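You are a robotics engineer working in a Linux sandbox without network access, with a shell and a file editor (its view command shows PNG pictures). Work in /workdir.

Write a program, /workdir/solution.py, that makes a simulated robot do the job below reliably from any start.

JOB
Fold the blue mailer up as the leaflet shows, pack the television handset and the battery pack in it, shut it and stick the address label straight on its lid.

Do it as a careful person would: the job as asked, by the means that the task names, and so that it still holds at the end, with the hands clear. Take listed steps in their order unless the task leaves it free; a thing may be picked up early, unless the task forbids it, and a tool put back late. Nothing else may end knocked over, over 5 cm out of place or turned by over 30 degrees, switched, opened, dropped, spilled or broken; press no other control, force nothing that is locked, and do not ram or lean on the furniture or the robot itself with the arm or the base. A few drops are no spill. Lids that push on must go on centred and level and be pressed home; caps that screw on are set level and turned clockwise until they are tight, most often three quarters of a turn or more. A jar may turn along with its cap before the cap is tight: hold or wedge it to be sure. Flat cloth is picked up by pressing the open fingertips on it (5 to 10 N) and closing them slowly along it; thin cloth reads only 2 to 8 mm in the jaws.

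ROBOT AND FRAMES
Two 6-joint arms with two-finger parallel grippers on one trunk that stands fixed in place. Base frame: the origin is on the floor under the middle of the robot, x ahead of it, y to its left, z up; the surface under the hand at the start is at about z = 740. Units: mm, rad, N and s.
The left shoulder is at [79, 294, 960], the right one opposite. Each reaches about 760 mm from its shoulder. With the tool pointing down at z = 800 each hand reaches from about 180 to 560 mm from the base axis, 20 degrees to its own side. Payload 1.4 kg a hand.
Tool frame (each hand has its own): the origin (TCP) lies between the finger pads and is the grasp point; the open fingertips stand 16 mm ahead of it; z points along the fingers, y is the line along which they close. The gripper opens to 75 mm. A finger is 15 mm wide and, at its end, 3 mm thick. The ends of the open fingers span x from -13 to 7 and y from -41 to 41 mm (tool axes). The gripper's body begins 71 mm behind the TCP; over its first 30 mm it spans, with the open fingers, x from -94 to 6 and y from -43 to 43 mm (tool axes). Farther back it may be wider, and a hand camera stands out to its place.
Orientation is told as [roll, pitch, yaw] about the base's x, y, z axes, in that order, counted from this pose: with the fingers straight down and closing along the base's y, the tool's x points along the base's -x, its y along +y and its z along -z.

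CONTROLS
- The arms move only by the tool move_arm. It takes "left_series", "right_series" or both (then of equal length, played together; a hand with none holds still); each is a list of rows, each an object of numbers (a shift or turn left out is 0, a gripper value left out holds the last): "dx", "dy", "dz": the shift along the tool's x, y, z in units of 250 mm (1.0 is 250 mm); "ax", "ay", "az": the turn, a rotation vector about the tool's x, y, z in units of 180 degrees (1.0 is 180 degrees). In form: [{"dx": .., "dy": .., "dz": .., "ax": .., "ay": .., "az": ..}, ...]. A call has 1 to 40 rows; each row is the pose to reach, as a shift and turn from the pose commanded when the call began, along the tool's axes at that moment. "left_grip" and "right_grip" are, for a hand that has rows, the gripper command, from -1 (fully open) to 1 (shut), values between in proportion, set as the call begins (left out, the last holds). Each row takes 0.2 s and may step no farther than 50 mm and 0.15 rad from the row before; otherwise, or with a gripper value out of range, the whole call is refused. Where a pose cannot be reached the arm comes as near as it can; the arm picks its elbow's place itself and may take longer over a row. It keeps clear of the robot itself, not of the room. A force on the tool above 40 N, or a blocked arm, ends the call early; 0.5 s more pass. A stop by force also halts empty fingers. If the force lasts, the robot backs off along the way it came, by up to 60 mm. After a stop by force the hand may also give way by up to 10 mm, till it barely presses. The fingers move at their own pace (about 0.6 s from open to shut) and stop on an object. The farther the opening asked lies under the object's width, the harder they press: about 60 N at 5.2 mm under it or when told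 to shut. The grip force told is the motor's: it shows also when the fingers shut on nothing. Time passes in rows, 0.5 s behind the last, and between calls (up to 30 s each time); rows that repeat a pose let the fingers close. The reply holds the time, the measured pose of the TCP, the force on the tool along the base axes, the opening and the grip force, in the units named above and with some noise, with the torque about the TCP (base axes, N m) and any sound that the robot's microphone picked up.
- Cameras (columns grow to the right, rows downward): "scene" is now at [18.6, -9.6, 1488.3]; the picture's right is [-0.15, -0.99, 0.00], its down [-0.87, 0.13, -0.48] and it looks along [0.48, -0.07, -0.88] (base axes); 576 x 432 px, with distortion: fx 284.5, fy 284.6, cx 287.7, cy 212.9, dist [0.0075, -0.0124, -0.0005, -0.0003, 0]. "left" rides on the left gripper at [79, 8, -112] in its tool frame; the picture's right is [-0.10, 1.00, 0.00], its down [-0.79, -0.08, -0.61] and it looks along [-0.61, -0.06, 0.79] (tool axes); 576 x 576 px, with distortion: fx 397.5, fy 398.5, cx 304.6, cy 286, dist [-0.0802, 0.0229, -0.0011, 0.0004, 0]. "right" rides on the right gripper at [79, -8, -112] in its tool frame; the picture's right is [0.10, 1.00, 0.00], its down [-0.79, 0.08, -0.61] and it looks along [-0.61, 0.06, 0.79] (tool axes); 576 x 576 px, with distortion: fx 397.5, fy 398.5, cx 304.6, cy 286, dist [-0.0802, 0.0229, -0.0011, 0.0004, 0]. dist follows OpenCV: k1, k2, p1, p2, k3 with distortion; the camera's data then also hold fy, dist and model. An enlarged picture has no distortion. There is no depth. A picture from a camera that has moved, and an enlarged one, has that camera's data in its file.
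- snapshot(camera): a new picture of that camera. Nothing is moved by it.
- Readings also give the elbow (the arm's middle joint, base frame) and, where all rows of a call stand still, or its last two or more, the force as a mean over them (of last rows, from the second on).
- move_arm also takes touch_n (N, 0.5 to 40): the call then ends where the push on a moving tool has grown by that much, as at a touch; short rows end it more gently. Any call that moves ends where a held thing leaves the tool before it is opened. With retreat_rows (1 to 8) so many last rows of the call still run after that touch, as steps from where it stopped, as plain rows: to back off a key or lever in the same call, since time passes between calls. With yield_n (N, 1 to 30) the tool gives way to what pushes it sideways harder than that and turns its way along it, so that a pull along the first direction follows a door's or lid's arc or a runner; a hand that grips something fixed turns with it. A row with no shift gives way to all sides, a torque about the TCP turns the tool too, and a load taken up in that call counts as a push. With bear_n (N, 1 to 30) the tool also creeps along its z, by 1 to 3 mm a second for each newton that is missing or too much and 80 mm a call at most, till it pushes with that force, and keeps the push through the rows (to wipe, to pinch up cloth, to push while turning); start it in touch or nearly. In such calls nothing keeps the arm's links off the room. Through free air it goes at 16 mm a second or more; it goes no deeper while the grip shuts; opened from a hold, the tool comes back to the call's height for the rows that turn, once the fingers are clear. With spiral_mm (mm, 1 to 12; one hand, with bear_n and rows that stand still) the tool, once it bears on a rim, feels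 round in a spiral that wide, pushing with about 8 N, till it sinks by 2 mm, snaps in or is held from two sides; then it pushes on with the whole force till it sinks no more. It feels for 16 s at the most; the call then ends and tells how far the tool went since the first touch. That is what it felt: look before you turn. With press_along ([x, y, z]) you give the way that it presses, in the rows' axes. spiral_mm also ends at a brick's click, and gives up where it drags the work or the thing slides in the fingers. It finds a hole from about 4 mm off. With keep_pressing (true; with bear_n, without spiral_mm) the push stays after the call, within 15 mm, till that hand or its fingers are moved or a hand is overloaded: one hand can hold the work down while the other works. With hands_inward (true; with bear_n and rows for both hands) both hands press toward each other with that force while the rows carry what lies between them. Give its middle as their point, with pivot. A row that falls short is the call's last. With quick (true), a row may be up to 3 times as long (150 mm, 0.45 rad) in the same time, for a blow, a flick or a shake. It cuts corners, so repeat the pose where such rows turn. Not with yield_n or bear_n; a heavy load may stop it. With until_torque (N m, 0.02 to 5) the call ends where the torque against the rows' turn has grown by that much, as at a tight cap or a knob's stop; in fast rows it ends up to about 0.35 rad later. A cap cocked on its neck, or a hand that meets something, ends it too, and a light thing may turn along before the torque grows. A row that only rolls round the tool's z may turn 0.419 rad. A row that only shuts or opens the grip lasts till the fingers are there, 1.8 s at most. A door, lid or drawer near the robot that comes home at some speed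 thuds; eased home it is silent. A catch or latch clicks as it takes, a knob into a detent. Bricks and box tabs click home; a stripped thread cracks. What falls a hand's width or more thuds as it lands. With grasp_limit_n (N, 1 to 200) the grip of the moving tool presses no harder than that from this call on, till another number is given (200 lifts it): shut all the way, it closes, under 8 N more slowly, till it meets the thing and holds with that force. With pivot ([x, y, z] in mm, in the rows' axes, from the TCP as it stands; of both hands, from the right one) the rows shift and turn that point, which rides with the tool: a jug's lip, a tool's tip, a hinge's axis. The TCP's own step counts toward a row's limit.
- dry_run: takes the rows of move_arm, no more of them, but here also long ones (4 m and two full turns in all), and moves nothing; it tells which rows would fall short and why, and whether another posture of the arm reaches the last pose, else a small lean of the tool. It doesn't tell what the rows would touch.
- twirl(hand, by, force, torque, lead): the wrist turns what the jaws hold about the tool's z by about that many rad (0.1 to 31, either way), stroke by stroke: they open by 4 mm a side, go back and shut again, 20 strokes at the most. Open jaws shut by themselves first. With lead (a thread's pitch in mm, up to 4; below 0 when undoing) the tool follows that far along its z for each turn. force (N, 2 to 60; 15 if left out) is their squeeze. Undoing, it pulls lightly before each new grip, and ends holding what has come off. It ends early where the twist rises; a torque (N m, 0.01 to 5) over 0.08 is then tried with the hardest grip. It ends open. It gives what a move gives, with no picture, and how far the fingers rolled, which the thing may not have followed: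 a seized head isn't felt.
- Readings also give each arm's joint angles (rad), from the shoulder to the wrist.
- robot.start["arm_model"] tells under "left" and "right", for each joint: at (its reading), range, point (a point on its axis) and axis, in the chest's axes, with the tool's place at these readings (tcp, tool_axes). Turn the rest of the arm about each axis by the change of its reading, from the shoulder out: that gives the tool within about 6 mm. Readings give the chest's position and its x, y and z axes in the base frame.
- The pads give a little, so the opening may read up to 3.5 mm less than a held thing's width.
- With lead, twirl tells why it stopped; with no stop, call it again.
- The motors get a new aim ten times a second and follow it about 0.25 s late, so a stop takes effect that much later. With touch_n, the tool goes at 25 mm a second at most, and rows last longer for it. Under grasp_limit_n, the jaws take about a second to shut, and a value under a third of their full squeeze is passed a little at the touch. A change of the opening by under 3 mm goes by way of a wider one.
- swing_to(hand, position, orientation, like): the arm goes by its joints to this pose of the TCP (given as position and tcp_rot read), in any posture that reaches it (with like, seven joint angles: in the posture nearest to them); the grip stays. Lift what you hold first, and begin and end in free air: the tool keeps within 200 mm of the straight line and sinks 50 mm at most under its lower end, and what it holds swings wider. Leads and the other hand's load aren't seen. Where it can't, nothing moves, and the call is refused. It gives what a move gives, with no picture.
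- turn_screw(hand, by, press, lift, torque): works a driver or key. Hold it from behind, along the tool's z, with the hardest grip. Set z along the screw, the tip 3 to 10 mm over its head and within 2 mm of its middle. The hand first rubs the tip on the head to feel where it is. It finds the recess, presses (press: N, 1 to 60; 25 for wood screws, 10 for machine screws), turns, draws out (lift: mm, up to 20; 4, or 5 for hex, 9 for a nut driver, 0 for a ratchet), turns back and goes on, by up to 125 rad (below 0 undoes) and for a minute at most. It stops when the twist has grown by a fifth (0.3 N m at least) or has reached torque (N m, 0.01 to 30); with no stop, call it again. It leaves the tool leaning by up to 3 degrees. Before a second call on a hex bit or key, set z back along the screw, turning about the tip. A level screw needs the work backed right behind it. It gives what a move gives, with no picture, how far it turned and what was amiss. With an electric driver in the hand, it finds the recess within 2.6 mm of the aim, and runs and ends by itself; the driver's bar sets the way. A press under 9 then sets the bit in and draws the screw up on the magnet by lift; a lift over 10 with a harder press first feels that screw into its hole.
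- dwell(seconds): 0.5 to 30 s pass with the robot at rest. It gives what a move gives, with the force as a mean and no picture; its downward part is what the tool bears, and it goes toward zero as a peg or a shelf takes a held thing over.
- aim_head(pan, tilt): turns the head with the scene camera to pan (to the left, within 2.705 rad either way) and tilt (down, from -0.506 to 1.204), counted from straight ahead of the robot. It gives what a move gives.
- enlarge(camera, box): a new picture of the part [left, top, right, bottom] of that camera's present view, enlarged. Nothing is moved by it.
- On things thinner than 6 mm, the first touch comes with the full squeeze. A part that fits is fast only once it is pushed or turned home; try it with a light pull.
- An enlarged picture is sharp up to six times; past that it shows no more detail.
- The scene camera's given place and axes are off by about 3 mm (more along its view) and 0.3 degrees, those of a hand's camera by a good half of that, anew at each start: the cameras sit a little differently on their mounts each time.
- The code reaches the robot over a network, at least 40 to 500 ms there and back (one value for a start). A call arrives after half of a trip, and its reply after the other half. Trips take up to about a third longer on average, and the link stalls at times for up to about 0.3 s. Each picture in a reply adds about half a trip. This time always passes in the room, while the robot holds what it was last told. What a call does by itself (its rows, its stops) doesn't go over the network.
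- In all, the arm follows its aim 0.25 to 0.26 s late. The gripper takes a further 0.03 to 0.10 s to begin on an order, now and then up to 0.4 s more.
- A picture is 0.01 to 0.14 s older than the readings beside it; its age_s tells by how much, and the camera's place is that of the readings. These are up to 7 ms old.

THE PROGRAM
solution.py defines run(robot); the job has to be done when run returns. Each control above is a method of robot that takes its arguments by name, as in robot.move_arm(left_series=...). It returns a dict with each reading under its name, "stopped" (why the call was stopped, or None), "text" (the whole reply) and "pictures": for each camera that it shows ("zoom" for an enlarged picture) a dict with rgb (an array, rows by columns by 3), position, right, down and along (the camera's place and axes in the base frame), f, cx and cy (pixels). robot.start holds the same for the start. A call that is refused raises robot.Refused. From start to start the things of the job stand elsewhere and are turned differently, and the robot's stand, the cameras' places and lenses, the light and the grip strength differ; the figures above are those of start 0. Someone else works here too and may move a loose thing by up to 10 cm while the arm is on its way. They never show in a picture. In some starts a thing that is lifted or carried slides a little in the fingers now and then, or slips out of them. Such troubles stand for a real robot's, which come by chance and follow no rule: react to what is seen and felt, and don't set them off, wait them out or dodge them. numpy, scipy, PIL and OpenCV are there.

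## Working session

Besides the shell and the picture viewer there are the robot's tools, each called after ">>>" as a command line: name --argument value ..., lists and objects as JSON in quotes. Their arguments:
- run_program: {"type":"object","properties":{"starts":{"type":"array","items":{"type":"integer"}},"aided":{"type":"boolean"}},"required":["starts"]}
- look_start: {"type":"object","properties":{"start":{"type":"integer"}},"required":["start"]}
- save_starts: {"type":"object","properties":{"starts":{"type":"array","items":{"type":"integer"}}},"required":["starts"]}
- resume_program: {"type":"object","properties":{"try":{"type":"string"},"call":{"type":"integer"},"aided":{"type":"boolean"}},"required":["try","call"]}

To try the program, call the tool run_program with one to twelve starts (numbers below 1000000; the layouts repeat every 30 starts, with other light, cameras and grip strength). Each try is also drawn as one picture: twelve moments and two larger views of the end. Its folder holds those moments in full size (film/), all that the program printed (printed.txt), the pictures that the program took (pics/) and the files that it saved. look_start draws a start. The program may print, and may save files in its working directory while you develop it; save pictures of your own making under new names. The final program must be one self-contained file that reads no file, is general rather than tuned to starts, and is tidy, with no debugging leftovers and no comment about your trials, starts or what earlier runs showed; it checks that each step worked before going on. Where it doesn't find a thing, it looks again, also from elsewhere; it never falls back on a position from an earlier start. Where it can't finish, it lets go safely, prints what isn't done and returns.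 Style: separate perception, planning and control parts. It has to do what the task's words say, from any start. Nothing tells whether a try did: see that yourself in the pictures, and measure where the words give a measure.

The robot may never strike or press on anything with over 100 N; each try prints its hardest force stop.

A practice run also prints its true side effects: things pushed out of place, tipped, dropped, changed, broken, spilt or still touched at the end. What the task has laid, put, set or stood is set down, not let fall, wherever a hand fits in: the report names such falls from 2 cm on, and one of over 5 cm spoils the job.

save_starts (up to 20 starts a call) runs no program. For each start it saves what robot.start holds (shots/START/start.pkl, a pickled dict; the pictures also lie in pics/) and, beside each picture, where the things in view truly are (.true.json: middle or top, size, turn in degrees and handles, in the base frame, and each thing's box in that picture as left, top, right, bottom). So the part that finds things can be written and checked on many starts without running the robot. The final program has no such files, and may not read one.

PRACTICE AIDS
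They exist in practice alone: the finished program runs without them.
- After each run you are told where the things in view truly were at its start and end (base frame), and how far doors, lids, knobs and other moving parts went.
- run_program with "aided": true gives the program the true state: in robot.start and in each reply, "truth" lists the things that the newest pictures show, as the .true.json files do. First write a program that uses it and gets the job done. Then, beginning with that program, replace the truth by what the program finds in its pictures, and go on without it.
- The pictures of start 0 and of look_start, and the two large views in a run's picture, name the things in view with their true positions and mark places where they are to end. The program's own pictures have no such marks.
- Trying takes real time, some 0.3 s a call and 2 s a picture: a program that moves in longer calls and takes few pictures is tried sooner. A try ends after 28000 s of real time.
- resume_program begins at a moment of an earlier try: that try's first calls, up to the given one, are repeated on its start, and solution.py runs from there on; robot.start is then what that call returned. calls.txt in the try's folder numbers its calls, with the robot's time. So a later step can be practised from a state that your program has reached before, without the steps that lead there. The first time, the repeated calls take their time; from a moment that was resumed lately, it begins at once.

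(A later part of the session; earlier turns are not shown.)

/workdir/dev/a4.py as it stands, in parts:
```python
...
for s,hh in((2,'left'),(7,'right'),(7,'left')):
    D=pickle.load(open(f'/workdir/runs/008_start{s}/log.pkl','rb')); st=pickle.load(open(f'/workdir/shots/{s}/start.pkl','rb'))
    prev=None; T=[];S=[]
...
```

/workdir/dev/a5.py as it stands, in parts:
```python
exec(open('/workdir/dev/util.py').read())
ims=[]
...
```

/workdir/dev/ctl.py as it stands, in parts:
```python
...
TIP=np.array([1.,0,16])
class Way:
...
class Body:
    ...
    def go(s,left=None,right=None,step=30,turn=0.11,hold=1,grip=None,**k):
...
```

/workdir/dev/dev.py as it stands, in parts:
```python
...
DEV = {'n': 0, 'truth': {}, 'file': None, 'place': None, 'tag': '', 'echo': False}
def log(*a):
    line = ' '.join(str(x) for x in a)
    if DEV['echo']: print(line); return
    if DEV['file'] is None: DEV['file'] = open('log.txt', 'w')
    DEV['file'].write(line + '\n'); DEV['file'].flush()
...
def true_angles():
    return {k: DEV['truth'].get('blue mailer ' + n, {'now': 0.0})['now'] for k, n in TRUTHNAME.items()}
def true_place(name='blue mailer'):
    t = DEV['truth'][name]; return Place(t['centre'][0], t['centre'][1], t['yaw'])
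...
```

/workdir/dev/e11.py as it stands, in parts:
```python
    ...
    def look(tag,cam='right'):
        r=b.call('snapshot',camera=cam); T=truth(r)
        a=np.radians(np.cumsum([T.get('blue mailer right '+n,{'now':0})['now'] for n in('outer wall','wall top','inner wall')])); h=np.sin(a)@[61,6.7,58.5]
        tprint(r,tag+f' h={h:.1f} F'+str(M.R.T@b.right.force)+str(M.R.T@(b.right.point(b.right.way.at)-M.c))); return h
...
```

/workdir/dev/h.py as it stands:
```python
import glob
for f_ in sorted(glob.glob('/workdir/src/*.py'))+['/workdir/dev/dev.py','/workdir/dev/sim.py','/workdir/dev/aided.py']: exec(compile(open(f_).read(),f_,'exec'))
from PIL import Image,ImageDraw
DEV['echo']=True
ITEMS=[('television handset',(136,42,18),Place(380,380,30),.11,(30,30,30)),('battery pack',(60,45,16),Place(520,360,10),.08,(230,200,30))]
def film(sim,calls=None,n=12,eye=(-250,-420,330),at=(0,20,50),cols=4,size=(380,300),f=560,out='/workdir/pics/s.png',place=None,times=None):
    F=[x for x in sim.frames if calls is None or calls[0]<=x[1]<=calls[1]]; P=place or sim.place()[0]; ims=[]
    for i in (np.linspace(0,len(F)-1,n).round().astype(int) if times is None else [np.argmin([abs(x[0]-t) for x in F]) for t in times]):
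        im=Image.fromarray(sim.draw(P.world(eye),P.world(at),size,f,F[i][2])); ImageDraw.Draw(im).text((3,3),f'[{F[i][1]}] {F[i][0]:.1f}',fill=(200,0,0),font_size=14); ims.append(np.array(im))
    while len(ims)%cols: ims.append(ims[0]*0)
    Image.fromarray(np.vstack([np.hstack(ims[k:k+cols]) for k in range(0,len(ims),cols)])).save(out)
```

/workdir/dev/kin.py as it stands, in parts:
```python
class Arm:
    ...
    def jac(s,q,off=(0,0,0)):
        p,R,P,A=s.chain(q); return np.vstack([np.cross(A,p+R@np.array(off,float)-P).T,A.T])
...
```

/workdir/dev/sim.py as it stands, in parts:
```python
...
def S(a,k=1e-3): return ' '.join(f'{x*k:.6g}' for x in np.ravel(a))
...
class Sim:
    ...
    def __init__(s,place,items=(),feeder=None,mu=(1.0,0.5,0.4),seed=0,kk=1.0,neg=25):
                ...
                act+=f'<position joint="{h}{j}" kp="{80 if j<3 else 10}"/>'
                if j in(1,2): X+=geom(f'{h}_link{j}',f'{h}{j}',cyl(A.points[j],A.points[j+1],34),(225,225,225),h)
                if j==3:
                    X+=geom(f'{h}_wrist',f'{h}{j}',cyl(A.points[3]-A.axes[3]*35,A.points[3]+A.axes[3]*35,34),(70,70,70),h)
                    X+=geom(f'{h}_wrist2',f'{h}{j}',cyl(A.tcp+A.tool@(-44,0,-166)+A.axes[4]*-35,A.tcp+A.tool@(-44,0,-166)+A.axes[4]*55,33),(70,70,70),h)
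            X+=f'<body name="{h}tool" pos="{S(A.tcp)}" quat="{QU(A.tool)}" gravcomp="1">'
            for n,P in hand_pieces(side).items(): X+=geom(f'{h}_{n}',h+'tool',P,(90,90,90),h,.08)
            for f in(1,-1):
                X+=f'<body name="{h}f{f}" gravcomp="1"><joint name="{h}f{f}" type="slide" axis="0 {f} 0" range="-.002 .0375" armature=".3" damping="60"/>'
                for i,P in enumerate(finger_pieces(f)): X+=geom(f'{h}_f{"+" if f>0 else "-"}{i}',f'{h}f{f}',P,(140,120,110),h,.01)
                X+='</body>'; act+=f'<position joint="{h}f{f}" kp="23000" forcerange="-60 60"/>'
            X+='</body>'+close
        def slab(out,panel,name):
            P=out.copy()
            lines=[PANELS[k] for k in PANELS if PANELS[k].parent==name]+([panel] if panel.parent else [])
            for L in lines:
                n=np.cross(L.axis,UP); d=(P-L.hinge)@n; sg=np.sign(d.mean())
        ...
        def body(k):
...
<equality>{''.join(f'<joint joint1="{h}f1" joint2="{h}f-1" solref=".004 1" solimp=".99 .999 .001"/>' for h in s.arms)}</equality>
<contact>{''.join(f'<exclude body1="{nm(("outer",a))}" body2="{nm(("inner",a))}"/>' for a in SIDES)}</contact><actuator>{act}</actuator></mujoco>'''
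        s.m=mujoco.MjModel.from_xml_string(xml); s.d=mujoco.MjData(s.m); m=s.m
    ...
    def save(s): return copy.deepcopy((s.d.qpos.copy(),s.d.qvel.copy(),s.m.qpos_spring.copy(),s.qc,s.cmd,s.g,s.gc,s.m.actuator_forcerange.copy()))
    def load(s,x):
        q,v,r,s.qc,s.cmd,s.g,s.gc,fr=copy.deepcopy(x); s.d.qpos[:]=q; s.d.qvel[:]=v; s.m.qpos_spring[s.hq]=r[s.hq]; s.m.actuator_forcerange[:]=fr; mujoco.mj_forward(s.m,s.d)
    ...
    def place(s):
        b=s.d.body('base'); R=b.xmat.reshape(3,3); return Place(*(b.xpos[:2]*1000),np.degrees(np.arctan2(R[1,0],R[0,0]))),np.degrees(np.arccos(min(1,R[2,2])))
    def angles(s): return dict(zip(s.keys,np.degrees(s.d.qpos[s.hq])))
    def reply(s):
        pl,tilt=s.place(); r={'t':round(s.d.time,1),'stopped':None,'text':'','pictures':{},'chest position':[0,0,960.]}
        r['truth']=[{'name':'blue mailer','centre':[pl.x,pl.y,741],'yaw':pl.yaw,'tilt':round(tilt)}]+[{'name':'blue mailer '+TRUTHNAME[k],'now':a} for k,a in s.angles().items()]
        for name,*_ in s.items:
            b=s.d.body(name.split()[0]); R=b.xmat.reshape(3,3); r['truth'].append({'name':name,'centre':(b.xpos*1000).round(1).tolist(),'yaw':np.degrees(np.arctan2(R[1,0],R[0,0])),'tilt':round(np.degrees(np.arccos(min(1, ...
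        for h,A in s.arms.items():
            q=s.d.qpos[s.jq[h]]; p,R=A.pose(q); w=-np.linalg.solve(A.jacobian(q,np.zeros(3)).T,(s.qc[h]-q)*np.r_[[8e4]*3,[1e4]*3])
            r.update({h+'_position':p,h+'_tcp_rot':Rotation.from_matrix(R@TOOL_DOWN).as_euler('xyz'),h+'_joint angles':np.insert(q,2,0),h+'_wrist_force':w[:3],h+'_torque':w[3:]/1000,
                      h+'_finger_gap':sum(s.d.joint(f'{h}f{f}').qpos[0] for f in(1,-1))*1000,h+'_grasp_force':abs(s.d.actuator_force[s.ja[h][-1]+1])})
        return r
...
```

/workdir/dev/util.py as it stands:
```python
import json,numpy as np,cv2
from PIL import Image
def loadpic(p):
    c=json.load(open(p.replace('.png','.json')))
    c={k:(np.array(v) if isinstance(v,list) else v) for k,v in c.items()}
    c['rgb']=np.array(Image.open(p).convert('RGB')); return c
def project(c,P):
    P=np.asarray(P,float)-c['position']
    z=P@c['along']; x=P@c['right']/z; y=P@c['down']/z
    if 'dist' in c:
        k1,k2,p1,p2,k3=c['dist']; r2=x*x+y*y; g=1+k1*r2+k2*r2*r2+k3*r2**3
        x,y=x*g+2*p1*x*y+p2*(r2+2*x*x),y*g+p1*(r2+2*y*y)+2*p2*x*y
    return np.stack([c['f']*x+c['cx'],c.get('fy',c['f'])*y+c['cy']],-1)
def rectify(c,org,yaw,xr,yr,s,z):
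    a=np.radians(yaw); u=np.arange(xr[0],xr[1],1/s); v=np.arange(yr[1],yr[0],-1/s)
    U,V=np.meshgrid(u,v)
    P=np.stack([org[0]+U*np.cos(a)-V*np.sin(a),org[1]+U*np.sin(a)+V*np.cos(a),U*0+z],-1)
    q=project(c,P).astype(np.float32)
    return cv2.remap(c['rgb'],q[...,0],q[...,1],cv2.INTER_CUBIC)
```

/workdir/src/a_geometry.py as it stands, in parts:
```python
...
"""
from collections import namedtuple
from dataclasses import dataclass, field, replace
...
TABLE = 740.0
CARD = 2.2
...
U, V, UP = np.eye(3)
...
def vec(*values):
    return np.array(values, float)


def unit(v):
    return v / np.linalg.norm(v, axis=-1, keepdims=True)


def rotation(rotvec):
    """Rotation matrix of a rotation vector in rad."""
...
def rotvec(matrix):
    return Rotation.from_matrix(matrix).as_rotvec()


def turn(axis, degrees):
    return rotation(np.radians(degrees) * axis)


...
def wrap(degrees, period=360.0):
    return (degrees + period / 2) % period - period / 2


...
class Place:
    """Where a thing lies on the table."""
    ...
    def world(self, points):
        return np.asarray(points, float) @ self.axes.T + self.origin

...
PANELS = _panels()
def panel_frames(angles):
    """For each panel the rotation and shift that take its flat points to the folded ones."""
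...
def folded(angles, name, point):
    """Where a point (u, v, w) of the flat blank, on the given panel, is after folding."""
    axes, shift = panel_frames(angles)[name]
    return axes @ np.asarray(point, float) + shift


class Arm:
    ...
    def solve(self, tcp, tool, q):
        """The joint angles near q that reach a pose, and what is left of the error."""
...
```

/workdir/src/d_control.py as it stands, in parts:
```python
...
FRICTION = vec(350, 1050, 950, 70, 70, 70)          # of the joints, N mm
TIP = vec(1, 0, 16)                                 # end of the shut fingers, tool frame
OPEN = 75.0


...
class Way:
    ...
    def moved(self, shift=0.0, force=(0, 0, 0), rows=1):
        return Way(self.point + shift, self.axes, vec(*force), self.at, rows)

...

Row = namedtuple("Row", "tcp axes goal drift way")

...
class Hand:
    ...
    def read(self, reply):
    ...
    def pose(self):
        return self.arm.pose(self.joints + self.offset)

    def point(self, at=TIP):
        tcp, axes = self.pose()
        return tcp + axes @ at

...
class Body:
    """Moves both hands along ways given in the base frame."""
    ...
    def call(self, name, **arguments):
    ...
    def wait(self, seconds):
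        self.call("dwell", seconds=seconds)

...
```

```bash
cd /workdir; cat > src/c_planning.py <<'E'


# ======================================================================================
# Planning: where the fingers go to fold, pack and label
# ======================================================================================

CREASE = 2.3                # spring of a crease: N mm per rad and mm of its length
CREASE_STOP = 140.0         # the farthest a crease bends


def tool(camera, lean=0.0, toward=None):
    """Tool axes with the camera on the given side and the fingers leaning `toward`."""
    camera = unit(camera)
    axes = np.column_stack([camera, np.cross(-UP, camera), -UP])
    return turn(unit(np.cross(-UP, camera if toward is None else toward)), lean) @ axes


def leading(axes, direction):
    """The point of the shut fingers' end that is foremost in a direction."""
    x, y, _ = direction @ axes
    return TIP + vec(7 * np.tanh(6 * x), 3 * np.tanh(6 * y), 0)


def crease_length(name):
    panel = PANELS[name]
    on_hinge = np.abs((panel.outline - panel.hinge) @ np.cross(panel.axis, UP)) < 0.5
    return np.ptp(panel.outline[on_hinge] @ panel.axis)


def crease_moment(name, angle, rest):
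    """What a crease pushes back with (N mm); beyond 12 degrees it partly yields."""
    rest = max(rest, 0.55 * (angle - 12))
    return CREASE * crease_length(name) * np.radians(max(angle - rest, 0))


@dataclass
class Mailer:
    place: Place
    angles: dict

    def way(self, point, axes, force=(0, 0, 0), at=TIP, rows=1):
        """A way given in the mailer's frame."""
        frame = self.place.axes
        return Way(self.place.world(point), frame @ axes, frame @ vec(*force), vec(*at), rows)

    def spot(self, name, point, **_):
        return folded(self.angles, name, point)

    def push(self, name, point, angle, axes, extra=0.0, clear=0.0, rows=1):
        """The fingers on the outside of a panel (`clear` mm off it), folding it to an angle."""
        panel = PANELS[name]
        frame, shift = panel_frames({**self.angles, name: angle})[name]
        flat = vec(*point, -clear)
        lever = abs((flat - panel.hinge) @ np.cross(panel.axis, UP))
        force = 0.0 if clear else crease_moment(name, angle, self.angles[name]) / lever + extra
        normal = frame @ UP
        return self.way(frame @ flat + shift, axes, normal * force, leading(axes, normal), rows)
E
cat > src/e_job.py <<'E'


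# ======================================================================================
# The job
# ======================================================================================

class Job:
    def __init__(self, robot):
        self.body = Body(robot)
        self.hands = self.body.hands
        self.go = self.body.go
        self.mailer = None

    # ---- moves that all steps share ----

    @staticmethod
    def parking(side):
        return Way(vec(250, -330 * side, 985), TOOL_DOWN)

    def park(self, sides=SIDES, gaps=None):
        self.go({side: [self.parking(side)] for side in sides}, gaps, step=45, free=True)

    def reach(self, ways, gaps=None, above=150.0):
        """Bring hands through free air to the ways, from above."""
        tracks = {side: [way.moved(UP * max(TABLE + above - way.point[2], 0)), way]
                  for side, way in ways.items()}
        self.go(tracks, gaps, step=45, free=True)

    def bear(self, side, way, force):
        """Set the fingers down softly from just above a way and press."""
        self.go({side: [way.moved(UP * 3, rows=2), way.moved(force=-UP * 2, rows=4),
                        way.moved(force=-UP * 5, rows=2), way.moved(force=-UP * force)]})

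    def pry(self, side, name, edge, axes, push, heights):
        """Lift a panel that lies on the table by pressing on its edge, so that it stays ajar."""
        mailer, panel = self.mailer, PANELS[name]
        inward = np.cross(UP, panel.axis) * -1
        at = leading(axes, inward)
        start = vec(*edge, 0)
        self.bear(side, mailer.way(start - inward * 7, axes, at=at), 5)
        self.go({side: [mailer.way(start, axes, inward * push - UP * 4, at, rows=4)]})
        lever = abs((start - panel.hinge) @ inward)
        arc = [start + UP * h + inward * (lever - np.sqrt(lever ** 2 - h ** 2)) for h in heights]
        self.go({side: [mailer.way(p, axes, inward * push, at) for p in arc]
                 + [mailer.way(arc[-1] - inward * 6 - UP * 6, axes, at=at),
                    mailer.way(start - inward * 12 + UP * heights[-1] / 2, axes, at=at)]})
E
cat > dev/aided.py <<'E'
OFF7 = {RIGHT: np.radians([-0.39, 0.54, -0.61, 1.64, 0.94, 5.43]), LEFT: np.radians([1.61, -0.31, 1.52, -4.2, 2.5, 0.26])}
def aided_look(self, camera='scene'):
    self.body.call('snapshot', camera=camera)
    self.mailer = Mailer(true_place(), true_angles()); DEV['place'] = self.mailer.place
Job.look = aided_look
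E
cat > /tmp/t1.py <<'E'
exec(open('/workdir/dev/h.py').read())
sim=Sim(Place(380,40,-90),ITEMS); sim.rec=True
j=Job(sim); j.park(gaps={1:0,-1:0}); j.look(); m=j.mailer
H=m.way((50,100,CARD),tool(-V,25,unit(V-U)))
A=tool(-V,12,U)
j.reach({RIGHT:H.moved(UP*15),LEFT:m.way((-146,178,15),A)})
j.bear(RIGHT,H,15)
j.pry(LEFT,('wing',LEFT),(-138.5,178),A,6,(6,14,23,31)); j.look(); m=j.mailer
H2=m.way((40,-10,CARD),tool(unit(-V-U),55,unit(V-U)))
j.go({RIGHT:[H.moved(UP*40),H2.moved(UP*40),H2.moved(UP*12)]},free=True); j.bear(RIGHT,H2,16)
T=lambda t:tool(-V,t,U)
j.go({LEFT:[m.way((-150,172,4),T(40)),m.way((-148,172,0),T(45),-UP,at=leading(T(45),-UP),rows=2)]})
j.go({LEFT:[m.way((-125,170,0),T(45),-UP*0.5,at=leading(T(45),-UP)),m.way((-105,160,8),T(50)),m.way((-85,150,20),T(55))]},step=12)
n0=sim.n
j.go({LEFT:[m.push('back',(-84,r+54),a,T(t)) for a,r,t in((20,90,58),(35,80,62),(50,70,62),(65,56,62))]},step=12); j.look()
j.go({LEFT:[m.push('back',(-84,r+54),a,T(t)) for a,r,t in((80,50,60),(95,48,55),(110,48,50))]},step=12)
j.go({LEFT:[m.push('back',(-84,r+54),a,T(t)) for a,r,t in((125,48,45),(141,48,40))]},step=12)
j.body.wait(10)
j.go({LEFT:[m.push('back',(-84,r+54),a,T(t),clear=3) for a,r,t in((125,48,45),(110,48,50),(95,48,55),(80,48,55))]+[m.way((-180,90,70),T(50))]},step=12)
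film(sim,(3,99),16,eye=(-150,-450,380),at=(-20,50,50))
E
python3 /tmp/t1.py
```

```text
Traceback (most recent call last):
  File "/tmp/t1.py", line 1, in <module>
    exec(open('/workdir/dev/h.py').read())
    ~~~~^^^^^^^^^^^^^^^^^^^^^^^^^^^^^^^^^^
  File "<string>", line 2, in <module>
  File "/workdir/src/c_planning.py", line 37, in <module>
    class Mailer:
  File "/workdir/src/c_planning.py", line 41, in Mailer
    def way(self, point, axes, force=(0, 0, 0), at=TIP, rows=1):
                                                   ^^^
NameError: name 'TIP' is not defined
```

```bash
cd /workdir; python3 - <<'E'
import re
c=open('src/d_control.py').read()
c=c.replace("TIP = vec(1, 0, 16)                                 # end of the shut fingers, tool frame\nOPEN = 75.0\n","")
i=c.index("@dataclass\nclass Way"); k=c.index("Row = namedtuple")
way=c[i:k]; c=c[:i]+c[k:]
c=c.replace("N mm\n\n\nRow","N mm\n\nRow")
open('src/d_control.py','w').write(c)
p=open('src/c_planning.py').read()
p=p.replace("CREASE = 2.3 ","TIP = vec(1, 0, 16)         # the end of the shut fingers in the tool's frame\nOPEN = 75.0\nCREASE = 2.3 ").replace("def tool(camera",way+"def tool(camera")
open('src/c_planning.py','w').write(p)
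E
python3 /tmp/t1.py
```

```text
[1] park<<module> t=2 |r[ 250 -331  245] F[ 1  1 -4] g-5 |l[250 330 245] F[7 0 4] g-5 box(380,40,-90,t0)
[2] aided_look<<module> box(380,40,-90,t0)Traceback (most recent call last):
  File "/tmp/t1.py", line 6, in <module>
    j.reach({RIGHT:H.moved(UP*15),LEFT:m.way((-146,178,15),A)})
    ~~~~~~~^^^^^^^^^^^^^^^^^^^^^^^^^^^^^^^^^^^^^^^^^^^^^^^^^^^^
  File "/workdir/src/e_job.py", line 27, in reach
    self.go(tracks, gaps, step=45, free=True)
    ~~~~~~~^^^^^^^^^^^^^^^^^^^^^^^^^^^^^^^^^^
  File "/workdir/src/d_control.py", line 105, in go
    rows = self._rows(self._interpolated(ways, step))
  File "/workdir/src/d_control.py", line 139, in _rows
    plans = {side: self.hands[side].plan(track) for side, track in ways.items()}
                   ~~~~~~~~~~~~~~~~~~~~~^^^^^^^
  File "/workdir/src/d_control.py", line 64, in plan
    raise Setback(f"the {self.name} hand does not reach {way.point.round()}")
Setback: the left hand does not reach [524. 202. 901.]
```

```bash
cd /workdir; cat > /tmp/t2.py <<'E'
exec(open('/workdir/dev/h.py').read())
st=pickle.load(open('shots/7/start.pkl','rb')); A=Arm(st['arm_model']['left'],vec(0,0,960))
print(A.points,A.axes,A.tcp,np.degrees(A.low),np.degrees(A.high))
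P=Place(0,0,-90)
def ok(p,R):
    q=A.home
    p0,R0=A.pose(q)
    for t in(.33,.66,1): q,e=A.solve(p0+(p-R@TIP-p0)*t,R0@rotation(rotvec(R0.T@R)*t),q)
    return e<1 and (q>A.low+.04).all() and (q<A.high-.04).all()
for nm,R in(('down',tool(-V)),('cam+U',tool(U)),('fwd15',tool(-V,15,V)),('fwd30',tool(-V,30,V)),('fwd45',tool(-V,45,V)),('back15',tool(-V,15,-V)),('side45',tool(-V,45,U)),('side60',tool(-V,60,U)),('camU45',tool(U,45)),('out30',tool(-V,30,-U))):
    o=nm
    for y in(150,0):
      o+=f' | y={y}:'
      for w in(0,60,150,220):
        xs=[x for x in range(180,760,20) if ok(vec(x,y,TABLE+w),P.axes@R)]
        o+=f' {min(xs)}-{max(xs)}' if xs else ' -'
    print(o)
E
python3 /tmp/t2.py
```

```text
[[  60.   300.   919.1]
 [  74.5  286.2  960. ]
 [ 128.4  234.9 1213.3]
 [ 309.5   62.8 1248.3]
 [ 338.1   35.7 1174.2]
 [ 309.6   63.1 1139. ]] [[ 0.   0.  -1. ]
 [ 0.7  0.7  0. ]
 [ 0.7  0.7  0. ]
 [ 0.7  0.7  0. ]
 [ 0.7 -0.7 -0. ]
 [-0.  -0.   1. ]] [ 266.3   64.1 1007.8] [-148.  -88.    2.  -88.    2. -118.] [173. 118. 175.  88. 178. 118.]
down | y=150: 180-520 180-520 180-480 180-400 | y=0: 180-460 180-440 180-400 180-300
cam+U | y=150: 280-580 280-560 280-520 280-460 | y=0: - - - -
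fwd15 | y=150: 180-580 180-580 180-560 180-520 | y=0: 180-520 180-500 180-480 180-420
fwd30 | y=150: 180-660 180-640 180-620 180-600 | y=0: 180-580 180-580 180-560 180-520
fwd45 | y=150: 180-720 180-720 180-700 180-660 | y=0: 180-660 180-640 180-620 180-600
back15 | y=150: 180-460 180-440 180-380 180-260 | y=0: 180-380 180-360 180-300 180-180
side45 | y=150: 180-540 180-540 180-520 180-500 | y=0: 180-540 180-540 180-520 180-500
side60 | y=150: 180-540 180-540 180-540 180-500 | y=0: 180-560 180-560 180-540 180-540
camU45 | y=150: 180-580 180-580 180-580 180-540 | y=0: 480-580 480-580 480-580 480-560
out30 | y=150: 180-460 180-440 180-360 - | y=0: 180-300 180-240 - -
```

```bash
cd /workdir; python3 - <<'E'
p=open('src/e_job.py').read()
old=p[p.index("    def reach("):p.index("    def bear(")]
new='''    def overhead(self, side, way, height=110.0):
        """A way above another one, drawn in toward the shoulder to stay within reach."""
        rise = max(TABLE + height - way.point[2], 0)
        inward = unit((self.parking(side).point - way.point) * (1, 1, 0))
        return way.moved(UP * rise + inward * max(rise - 60, 0) * 0.6)

    def reach(self, ways, gaps=None):
        """Bring hands from above to ways that lie in free air."""
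        tracks = {side: [self.overhead(side, way), self.overhead(side, way, 75), way]
                  for side, way in ways.items()}
        self.go(tracks, gaps, step=45, free=True)

'''
open('src/e_job.py','w').write(p.replace(old,new))
s=open('dev/sim.py').read()
s=s.replace('range="-.002 .0375"','range="0 .0375" solreflimit=".004 1" solimplimit=".99 .999 .001"').replace("<contact>{","<contact><exclude body1=\"leftf1\" body2=\"leftf-1\"/>{")
open('dev/sim.py','w').write(s)
E
cat > /tmp/t1.py <<'E'
exec(open('/workdir/dev/h.py').read())
sim=Sim(Place(392,30,-90),ITEMS); sim.rec=True
j=Job(sim); j.park(gaps={1:0,-1:0}); j.look(); m=j.mailer
H=m.way((50,100,CARD),tool(-V,25,unit(V-U)))
T=lambda t,f=0:turn(V,-t)@tool(-V,f,V)
A=T(12,20)
j.reach({RIGHT:H.moved(UP*15),LEFT:m.way((-146,172,15),A)})
j.bear(RIGHT,H,15)
j.pry(LEFT,('wing',LEFT),(-138.5,172),A,6,(6,14,23,31)); j.look(); m=j.mailer
H2=m.way((40,-10,CARD),tool(unit(-V-U),55,unit(V-U)))
j.go({RIGHT:[H.moved(UP*40),H2.moved(UP*40),H2.moved(UP*12)]},free=True); j.bear(RIGHT,H2,16)
j.go({LEFT:[m.way((-150,168,4),T(40,15)),m.way((-148,168,0),T(45,15),-UP,at=leading(T(45,15),-UP),rows=2)]})
j.go({LEFT:[m.way((-125,166,0),T(45,15),-UP*0.5,at=leading(T(45,15),-UP)),m.way((-105,160,8),T(50,12)),m.way((-85,150,20),T(55,10))]},step=12)
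n0=sim.n
j.go({LEFT:[m.push('back',(-84,r+54),a,T(t)) for a,r,t in((20,90,58),(35,80,62),(50,70,62),(65,56,62))]},step=12); j.look()
j.go({LEFT:[m.push('back',(-84,r+54),a,T(t)) for a,r,t in((80,50,60),(95,48,55),(110,48,50))]},step=12)
j.go({LEFT:[m.push('back',(-84,r+54),a,T(t)) for a,r,t in((125,48,45),(141,48,40))]},step=12)
j.body.wait(10)
j.go({LEFT:[m.push('back',(-84,r+54),a,T(t),clear=3) for a,r,t in((125,48,45),(110,48,50),(95,48,55),(80,48,55))]+[m.way((-180,90,70),T(50))]},step=12)
film(sim,(3,99),16,eye=(-150,-450,380),at=(-20,50,50))
E
python3 /tmp/t1.py
```

```text
[1] park<<module> t=2 |r[ 250 -331  245] F[ 1  1 -4] g-0 |l[250 330 245] F[7 0 4] g-0 box(392,30,-90,t0)
[2] aided_look<<module> box(392,30,-90,t0)
[3] reach<<module> t=6 |r[50 95 10] F[-1  3  1] g-0 |l[-145  167    8] F[0 4 1] g-0 box(392,30,-90,t0)
[4] bear<<module> t=9 |r[48 99  5] F[-1  2 18] g-0 box(392,30,-90,t0) 
         R.f-0>back:17
[5] bear<pry t=11 |l[-149  175    3] F[ 0 -6  7] g-0 box(392,30,-90,t0) 
         L.f+0>table:6 R.f-0>back:17
[6] pry<<module> t=13 |l[-142  175    3] F[ -9 -12   5] g-0 box(392,30,-90,t0) 
         L.f+0>table:7 L.f-0>wingL:6 R.f-0>back:18
[7] pry<<module> t=15 |l[-157  175   16] F[0 3 2] g-0 box(393,30,-91,t0) Lw=19
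         L.f+0>table:5 L.f-0>wingL:6 R.f-0>back:19
[8] aided_look<<module> box(393,30,-91,t0) Lw=19
[9] <module> t=19 |r[39 -9 15] F[ 3 -3  4] g-0 box(390,28,-91,t0) Lw=19
         R.f-0>back:17
[10] bear<<module> t=22 |r[ 39 -10   5] F[ 3 -4 23] g-0 box(390,29,-91,t0) Lw=19
         R.f-0>base0:8
[11] <module> t=24 |l[-152  175    3] F[  1 -12   3] g-0 box(390,29,-91,t0) Lw=19
         L.f+0>table:4 R.f-0>base0:8
[12] <module> t=26 |l[-100  159   18] F[-6 12 -3] g-0 box(391,28,-91,t0) B=2 Lw=48
         L.f+0>table:1 L.f-0>wingL:2 L.f-1>wingL:4 R.f-0>base0:9
[13] <module> t=29 |r[40 -8  5] F[ 3 -3 22] g-0 |l[-93  94  74] F[-9 15  1] g-0 box(393,27,-93,t0) B=46 L=38 Lw=57
         L.f-0>wingL:8 L.f-1>wingL:2 R.f-0>base0:17
[14] aided_look<<module> box(393,27,-93,t0) B=46 L=38 Lw=57
[15] <module> t=31 |l[-93  19  56] F[-8 12  5] g-0 box(393,27,-93,t0) B=95 L=52 Rw=-14 Lw=81
         L.f-0>wingL:10 R.body>wingR:2 R.f-0>base0:9
[16] <module> t=33 |l[-100  -35    5] F[-1  8 -3] g-0 box(393,26,-93,t0) B=45 L=24 Lw=40
         L.body>wingL:3 L.f-0>wingL:10 R.body>wingR:3 R.f-0>base0:25
[17] <module> t=43 box(393,26,-93,t0) B=45 L=24 Lw=40
         R.f-0>base0:9
[18] <module> t=47 |l[-189   85   73] F[  5 -13   1] g-0 box(394,26,-93,t0) B=45 L=24 Lw=40
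         L.body>wingL:4 L.f-1>wingL:1 L.f-2>wingL:3 L.f-3>wingL:2 R.f-0>base0:11
```

```bash
cd /workdir; cat > /tmp/t3.py <<'E'
exec(open('/workdir/dev/util.py').read())
import pickle
ims=[]
for s in range(20):
    c=pickle.load(open(f'/workdir/shots/{s}/start.pkl','rb'))['pictures']['scene']
    im=rectify(c,(0,0),-90,(-700,700),(100,850),0.27,740).copy()
    for x in(200,400,600): cv2.line(im,(0,int((850-x)*.27)),(8,int((850-x)*.27)),(255,0,0),1)
    cv2.line(im,(150,int((850-665)*.27)),(220,int((850-665)*.27)),(255,0,0),1)
    cv2.putText(im,str(s),(10,15),0,.5,(255,255,0),1); ims.append(im)
Image.fromarray(np.vstack([np.hstack(ims[k:k+4]) for k in range(0,20,4)])).save('/workdir/pics/s.png')
E
python3 /tmp/t3.py
```

```text
(no output)
```

View /workdir/pics/s.png

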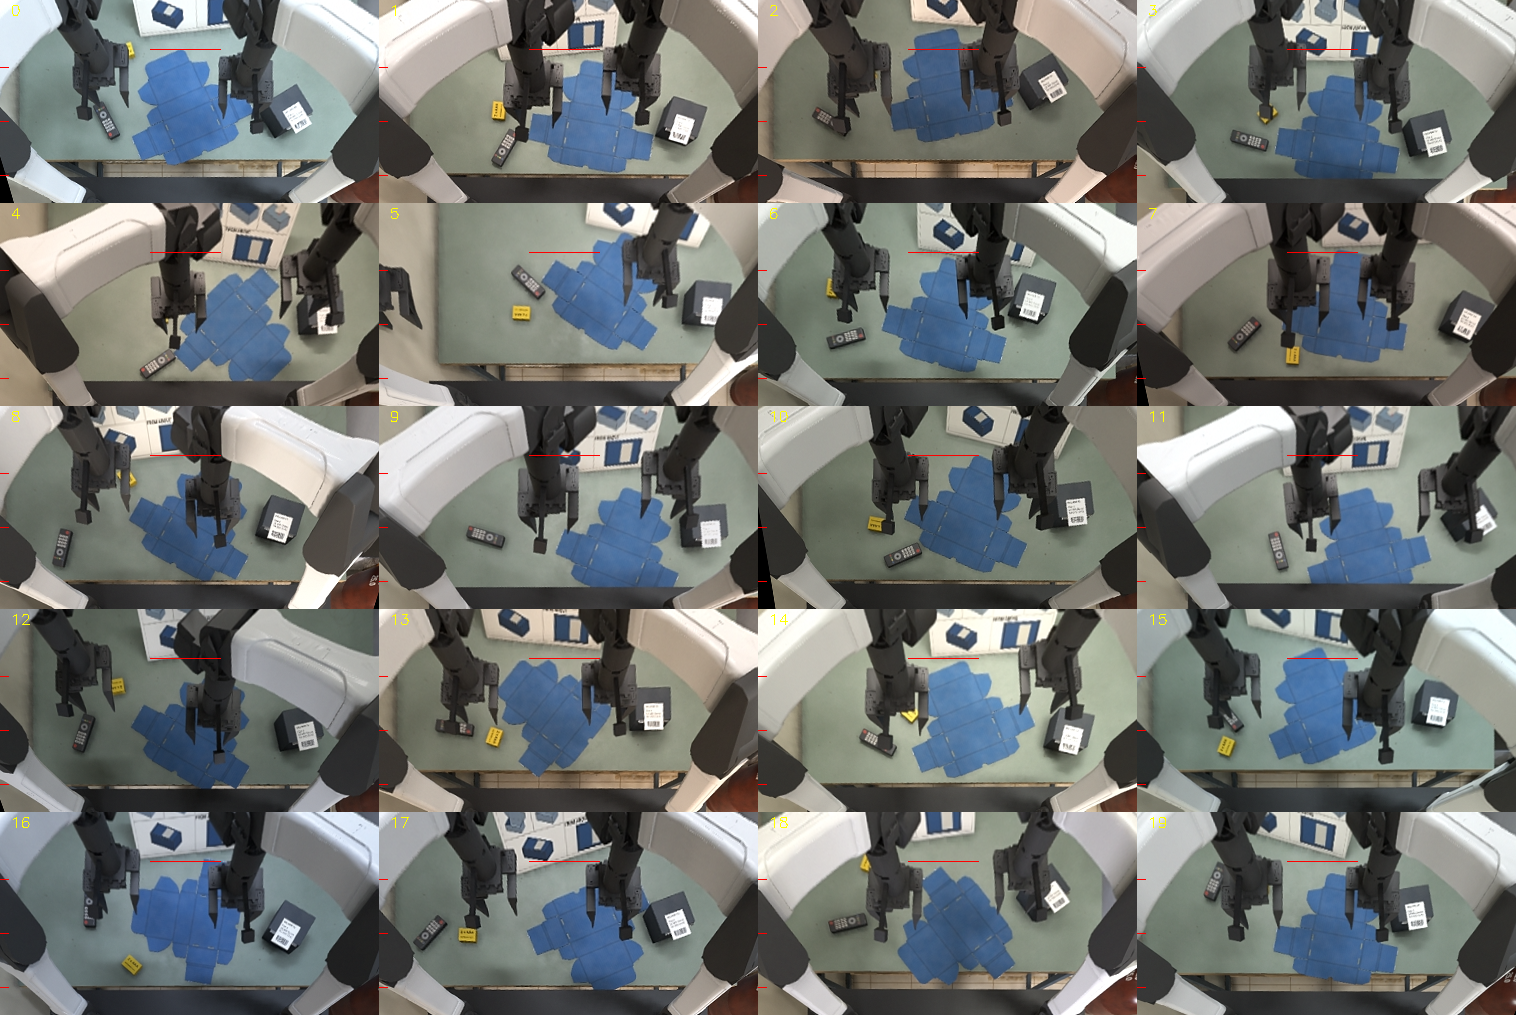

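```bash
cd /workdir; cat > /tmp/t4.py <<'E'
exec(open('/workdir/dev/h.py').read()); exec(open('/workdir/dev/util.py').read())
import json
np.set_printoptions(precision=2)
for s in range(0,20):
    st=pickle.load(open(f'/workdir/shots/{s}/start.pkl','rb')); T={t['name']:t for t in json.load(open(f'shots/{s}/pics/000_scene.true.json'))['things']}
    o=f'{s:2d}'
    for cam in('scene','left','right'):
        c=st['pictures'][cam]; f=cv2.GaussianBlur(c['rgb'].astype(np.float32),(0,0),1); S=f.sum(2); B=(f[...,2]-f[...,0])/(S+20); G=(2*f[...,1]-f[...,0]-f[...,2])/(S+20)
        card=B>.17; ring=(cv2.dilate(card.astype(np.uint8),np.ones((21,21)))>0)&~(cv2.dilate(card.astype(np.uint8),np.ones((7,7)))>0)&(G>.04)
        if card.sum()<200 or ring.sum()<50: o+=' | -'; continue
        o+=f' | B{np.median(B[card]):.2f} S{np.median(S[card]):.0f} tB{np.median(B[ring]):.2f} tG{np.median(G[ring]):.2f} tS{np.median(S[ring]):.0f}'
    print(o)
print(st['pictures']['scene'].keys(), st.keys())
print(open('runs/002_start0/pics/009_zoom.json').read(),open('runs/002_start0/pics/002_scene.json').read()); print(Image.open('runs/002_start0/pics/009_zoom.png').size); print(open('runs/002_start0/calls.txt').read()[:1500])
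E
python3 /tmp/t4.py
```

```text
 0 | B0.26 S359 tB0.04 tG0.04 tS513 | B0.22 S284 tB-0.15 tG0.07 tS270 | B0.24 S328 tB0.01 tG0.04 tS473
 1 | B0.20 S365 tB-0.03 tG0.04 tS456 | B0.20 S303 tB-0.03 tG0.05 tS390 | -
 2 | B0.19 S260 tB-0.04 tG0.04 tS343 | B0.20 S235 tB-0.03 tG0.05 tS315 | B0.19 S260 tB-0.04 tG0.05 tS337
 3 | B0.22 S272 tB-0.01 tG0.05 tS373 | B0.23 S277 tB0.00 tG0.05 tS391 | B0.21 S266 tB-0.02 tG0.04 tS369
 4 | B0.18 S342 tB-0.05 tG0.04 tS415 | B0.18 S339 tB-0.24 tG0.10 tS500 | B0.21 S378 tB-0.01 tG0.04 tS438
 5 | B0.21 S354 tB-0.01 tG0.04 tS467 | B0.21 S338 tB-0.01 tG0.05 tS485 | B0.22 S332 tB-0.01 tG0.05 tS423
 6 | B0.22 S305 tB-0.01 tG0.06 tS422 | B0.22 S314 tB-0.01 tG0.05 tS404 | B0.23 S287 tB-0.00 tG0.05 tS413
 7 | B0.19 S281 tB-0.04 tG0.04 tS391 | B0.20 S280 tB-0.03 tG0.04 tS373 | B0.21 S269 tB-0.02 tG0.04 tS350
 8 | B0.21 S261 tB-0.01 tG0.05 tS374 | B0.21 S231 tB-0.02 tG0.04 tS279 | B0.22 S276 tB-0.01 tG0.05 tS339
 9 | B0.22 S330 tB-0.01 tG0.04 tS442 | B0.21 S359 tB-0.02 tG0.04 tS486 | B0.22 S392 tB-0.00 tG0.05 tS516
10 | B0.21 S269 tB-0.02 tG0.06 tS362 | B0.20 S278 tB-0.02 tG0.06 tS359 | B0.22 S303 tB-0.01 tG0.06 tS395
11 | B0.22 S341 tB-0.01 tG0.04 tS475 | B0.20 S329 tB-0.03 tG0.04 tS473 | B0.20 S327 tB-0.03 tG0.04 tS446
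12 | B0.23 S202 tB0.00 tG0.05 tS302 | B0.23 S234 tB-0.00 tG0.05 tS325 | B0.24 S251 tB0.01 tG0.06 tS334
13 | B0.19 S286 tB-0.03 tG0.05 tS415 | B0.17 S237 tB-0.07 tG0.04 tS379 | B0.22 S234 tB-0.00 tG0.05 tS353
14 | B0.20 S388 tB-0.02 tG0.05 tS532 | B0.20 S408 tB-0.02 tG0.05 tS539 | B0.20 S398 tB-0.02 tG0.05 tS538
15 | B0.24 S347 tB0.02 tG0.06 tS448 | B0.22 S330 tB-0.00 tG0.05 tS430 | B0.22 S364 tB-0.01 tG0.05 tS433
16 | - | B0.26 S270 tB0.03 tG0.04 tS331 | -
17 | B0.24 S297 tB0.01 tG0.04 tS401 | B0.23 S291 tB-0.00 tG0.04 tS367 | B0.23 S274 tB-0.00 tG0.05 tS353
18 | B0.21 S275 tB-0.02 tG0.05 tS413 | B0.23 S242 tB-0.00 tG0.05 tS361 | B0.22 S292 tB-0.00 tG0.06 tS425
19 | B0.23 S296 tB0.00 tG0.05 tS428 | B0.22 S217 tB-0.02 tG0.05 tS315 | B0.23 S271 tB-0.00 tG0.05 tS377
dict_keys(['position', 'right', 'down', 'along', 'f', 'cx', 'cy', 'fy', 'dist', 'model', 'age_s', 'rgb']) dict_keys(['stopped', 'text', 't', 'left_position', 'left_tcp_rot', 'left_wrist_force', 'left_torque', 'left_finger_gap', 'left_grasp_force', 'left_joint angles', 'left_elbow', 'right_position', 'right_tcp_rot', 'right_wrist_force', 'right_torque', 'right_finger_gap', 'right_grasp_force', 'right_joint angles', 'right_elbow', 'chest position', 'chest axes', 'head pan, tilt', 'pictures', 'arm_model'])
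{"position": [18.6, -9.5, 1488.2], "right": [-0.1463, -0.9892, 0.0], "down": [-0.8666, 0.1282, -0.4822], "along": [0.477, -0.0706, -0.8761], "f": 911.2, "cx": 344.4, "cy": 202.8, "age_s": 0.048} {"position": [34.6, -0.0, 1507.8], "right": [-0.0004, -1.0, 0.0], "down": [-0.7177, 0.0003, -0.6964], "along": [0.6964, -0.0003, -0.7177], "f": 284.5, "cx": 287.7, "cy": 212.9, "fy": 284.6, "dist": [0.0075, -0.0124, -0.0005, -0.0003, 0], "model": "radial", "age_s": 0.037}
(576, 435)
1 1.4 s aim_head
2 1.5 s snapshot
3 2.9 s aim_head
4 3.1 s enlarge
5 3.3 s enlarge
6 3.6 s enlarge
7 3.8 s enlarge
8 4.0 s enlarge
9 4.3 s enlarge
10 4.5 s enlarge
```

```bash
cd /workdir; cat > src/b_perception.py <<'E'


# ======================================================================================
# Perception: pictures, the flat blank and the calibration of the hands against it
# ======================================================================================

CARD_TINT = 0.75            # log(blue / red) of the card, over that of the table


class Picture:
    """A picture with its camera's lens and place."""

    def __init__(self, data):
        self.rgb = cv2.GaussianBlur(data["rgb"].astype(np.float32), (0, 0), 0.7)
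        self.position = vec(*data["position"])
        self.axes = Rotation.from_matrix(
            np.column_stack([data["right"], data["down"], data["along"]])).as_matrix()
        self.focal = vec(data["f"], data.get("fy", data["f"]))
        self.centre = vec(data["cx"], data["cy"])
        self.distortion = data.get("dist", np.zeros(5))
        self.size = vec(*self.rgb.shape[1::-1])
        self.own = np.zeros(self.rgb.shape[:2], np.float32)
        red, green, blue = np.log(self.rgb + 6).transpose(2, 0, 1)
        light = self.rgb.sum(2)
        plain = (blue - red < 0.3) & (light > 0.5 * np.percentile(light, 90))
        plain &= 2 * green - red - blue >= np.median((2 * green - red - blue)[plain])
        self.blue = (blue - red - np.median((blue - red)[plain])) / CARD_TINT
        self.green = 2 * green - red - blue - np.median((2 * green - red - blue)[plain])
        self.light = light / np.median(light[plain])

    def moved(self, change):
        """The same picture with its camera shifted and turned (mm, rad)."""
        other = copy(self)
        other.position = self.position + change[:3]
        other.axes = rotation(change[3:]) @ self.axes
        return other

    def project(self, points):
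        local = (points - self.position) @ self.axes
        flat = np.clip(local[..., :2] / np.maximum(local[..., 2:], 1), -1.3, 1.3)
        k1, k2, p1, p2, k3 = self.distortion
        x, y = flat[..., 0], flat[..., 1]
        r2 = x * x + y * y
        gain = 1 + r2 * (k1 + r2 * (k2 + r2 * k3))
        bent = np.stack([x * gain + 2 * p1 * x * y + p2 * (r2 + 2 * x * x),
                         y * gain + 2 * p2 * x * y + p1 * (r2 + 2 * y * y)], -1)
        return bent * self.focal + self.centre

    def sample(self, layer, pixels):
        """A layer's values at pixels; not a number outside the picture."""
        pixels = pixels.astype(np.float32)
        return cv2.remap(layer, pixels[..., 0], pixels[..., 1], cv2.INTER_LINEAR,
                         borderMode=cv2.BORDER_CONSTANT, borderValue=np.nan)


class TopView:
    """A picture laid out on a level plane: rows run along x and columns along y."""

    def __init__(self, picture, height, cell, low=(100, -680), high=(860, 680)):
        self.low, self.cell = vec(*low), cell
        x, y = np.meshgrid(np.arange(low[0], high[0], cell), np.arange(low[1], high[1], cell),
                           indexing="ij")
        self.points = np.stack([x, y, np.full(x.shape, TABLE + height)], -1)
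        pixels = picture.project(self.points)
        self.blue, self.green, self.light = (
            picture.sample(layer, pixels) for layer in (picture.blue, picture.green, picture.light))
        self.card = self.blue > 0.5
        self.table = (np.abs(self.blue) < 0.2) & (self.green > -0.08) & (self.light > 0.5)


def blank_mask(yaw, cell, radius):
    """The flat blank turned by a yaw, on a square grid round the middle of its base."""
    mask = np.zeros((2 * radius + 1,) * 2, np.uint8)
    for panel in PANELS.values():
        corners = (panel.outline @ turn(UP, yaw).T)[:, 1::-1] / cell + radius
        cv2.fillPoly(mask, [np.round(corners * 16).astype(np.int32)], 1, shift=4)
    return mask


def match_blank(picture, near=None):
    """A coarse place of the flat blank, anywhere or near a given one; None if there is none."""
    cell, radius = 5.0, 62
    view = TopView(picture, CARD, cell)
    evidence = np.pad(view.card.astype(np.float32) - view.table, radius)
    allowed = np.ones(view.card.shape, bool)
    yaws = np.arange(-180, 180, 3.0)
    if near:
        allowed = np.linalg.norm(view.points - near.origin, axis=-1) < 70
        yaws = near.yaw + np.arange(-12, 13, 3.0)
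    best, place = 0.0, None
    for yaw in yaws:
        mask = blank_mask(yaw, cell, radius).astype(np.float32)
        template = 3 * mask - 2 * cv2.dilate(mask, np.ones((7, 7)))
        score = cv2.matchTemplate(evidence, template, cv2.TM_CCORR) * allowed / mask.sum()
        if score.max() > best:
            best, place = score.max(), Place(*view.points.reshape(-1, 3)[score.argmax(), :2], yaw)
    return place if best > (0.15 if near else 0.6) else None


def _rim():
    """Points along the flat blank's outer edge, and the directions away from the card."""
    mask = cv2.morphologyEx(blank_mask(0, 1.0, 300), cv2.MORPH_CLOSE, np.ones((7, 7)))
    points, normals = [], []
    for panel in PANELS.values():
        for a, b in zip(panel.outline, np.roll(panel.outline, -1, 0)):
            count = int(np.linalg.norm(b - a) / 6)
            normal = np.cross(unit(b - a), UP)
            for point in (a + (b - a) * (i + 0.5) / count for i in range(count)):
                u, v = (point + 5 * normal)[:2].round().astype(int) + 300
                at_tab = abs(point[0]) > 224 and 15 < abs(point[1]) < 41
                at_notch = abs(point[0]) < 12 and point[1] < 0
                if not (mask[u, v] or at_tab or at_notch):
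                    points.append(point)
                    normals.append(normal)
    return np.array(points), np.array(normals)


RIM_POINTS, RIM_NORMALS = _rim()


def find_rim(picture, place, reach):
    """Where the picture steps from card to table, across the rim and within `reach` px of it."""
    points = place.world(RIM_POINTS)
    pixels = picture.project(points)
    normals = unit(picture.project(place.world(RIM_POINTS + RIM_NORMALS)) - pixels + 1e-9)
    steps = np.arange(-reach - 4, reach + 4.1, 0.5)
    lines = pixels[:, None] + steps[:, None] * normals[:, None]
    blue, light = picture.sample(picture.blue, lines), picture.sample(picture.light, lines)
    valid = (blue[:, :-16] > 0.6) & (blue[:, 16:] < 0.35) & (light[:, 16:] > 0.55)
    fall = np.where(valid, blue[:, 6:-10] - blue[:, 10:-6], 0)
    found = fall.max(1) > 0.2
    near_peak = np.abs(np.arange(fall.shape[1]) - fall.argmax(1)[:, None]) <= 3
    weights = (np.maximum(fall, 0) * near_peak)[found]
    shifts = weights @ steps[8:-8] / weights.sum(1)
    return points[found], pixels[found] + shifts[:, None] * normals[found], normals[found]


Sighting = namedtuple("Sighting", "place position axes whitening")


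def sight_blank(picture, guess):
    """The camera's pose against the flat blank, as if that lay exactly at the guess."""
    coarse = match_blank(picture, guess)
    if coarse is None:
        return None
    twist = np.radians(guess.yaw - coarse.yaw) * UP
    change = np.r_[guess.world(coarse.local(picture.position)) - picture.position, twist]
    scale = vec(1, 1, 1, 0.004, 0.004, 0.004)

    def misfit(trial):
        off = ((picture.moved(trial).project(points) - targets) * normals).sum(1)
        return np.r_[off, trial / scale / 40]

    for reach in (30, 18, 10, 5, 3):
        points, targets, normals = find_rim(picture.moved(change), guess, reach)
        if len(points) < 30:
            return None
        fit = least_squares(misfit, change, loss="soft_l1" if reach > 10 else "cauchy",
                            f_scale=max(0.7, reach / 8), x_scale=scale)
        change = fit.x
    if np.median(np.abs(fit.fun)) > 0.8:
        return None
    spread = 4 * np.linalg.inv(fit.jac.T @ fit.jac)
    seen = picture.moved(change)
    return Sighting(guess, seen.position, seen.axes, spread)
E
sed -i 's/^from collections import namedtuple/from collections import namedtuple\nfrom copy import copy/' src/a_geometry.py
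cat > /tmp/t5.py <<'E'
exec(open('/workdir/dev/h.py').read())
import json
for s in range(0,20):
    st=pickle.load(open(f'/workdir/shots/{s}/start.pkl','rb')); T={t['name']:t for t in json.load(open(f'shots/{s}/pics/000_scene.true.json'))['things']}['blue mailer']
    P=Place(*T['centre'][:2],T['yaw']); t=time.time(); pic=Picture(st['pictures']['scene']); g=match_blank(pic); o=f'{s:2d} {time.time()-t:.1f}s '
    o+=f'{g.x-P.x:.0f} {g.y-P.y:.0f} {wrap(g.yaw-P.yaw):.0f}' if g else 'none'
    for cam in('scene','left','right'):
        pic=Picture(st['pictures'][cam]); S=sight_blank(pic,P)
        o+=' | '+('-' if S is None else f'{S.position-pic.position} {np.degrees(rotvec(S.axes@pic.axes.T))} sd{np.sqrt(np.diag(S.whitening))[:3].max():.1f}')
    print(o)
E
python3 /tmp/t5.py
```

```text
Traceback (most recent call last):
  File "/tmp/t5.py", line 8, in <module>
    pic=Picture(st['pictures'][cam]); S=sight_blank(pic,P)
                                        ~~~~~~~~~~~^^^^^^^
  File "/workdir/src/b_perception.py", line 155, in sight_blank
    points, targets, normals = find_rim(picture.moved(change), guess, reach)
                                        ~~~~~~~~~~~~~^^^^^^^^
  File "/workdir/src/b_perception.py", line 33, in moved
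    other = copy(self)
TypeError: 'module' object is not callable. Did you mean: 'copy.copy(...)'?
```

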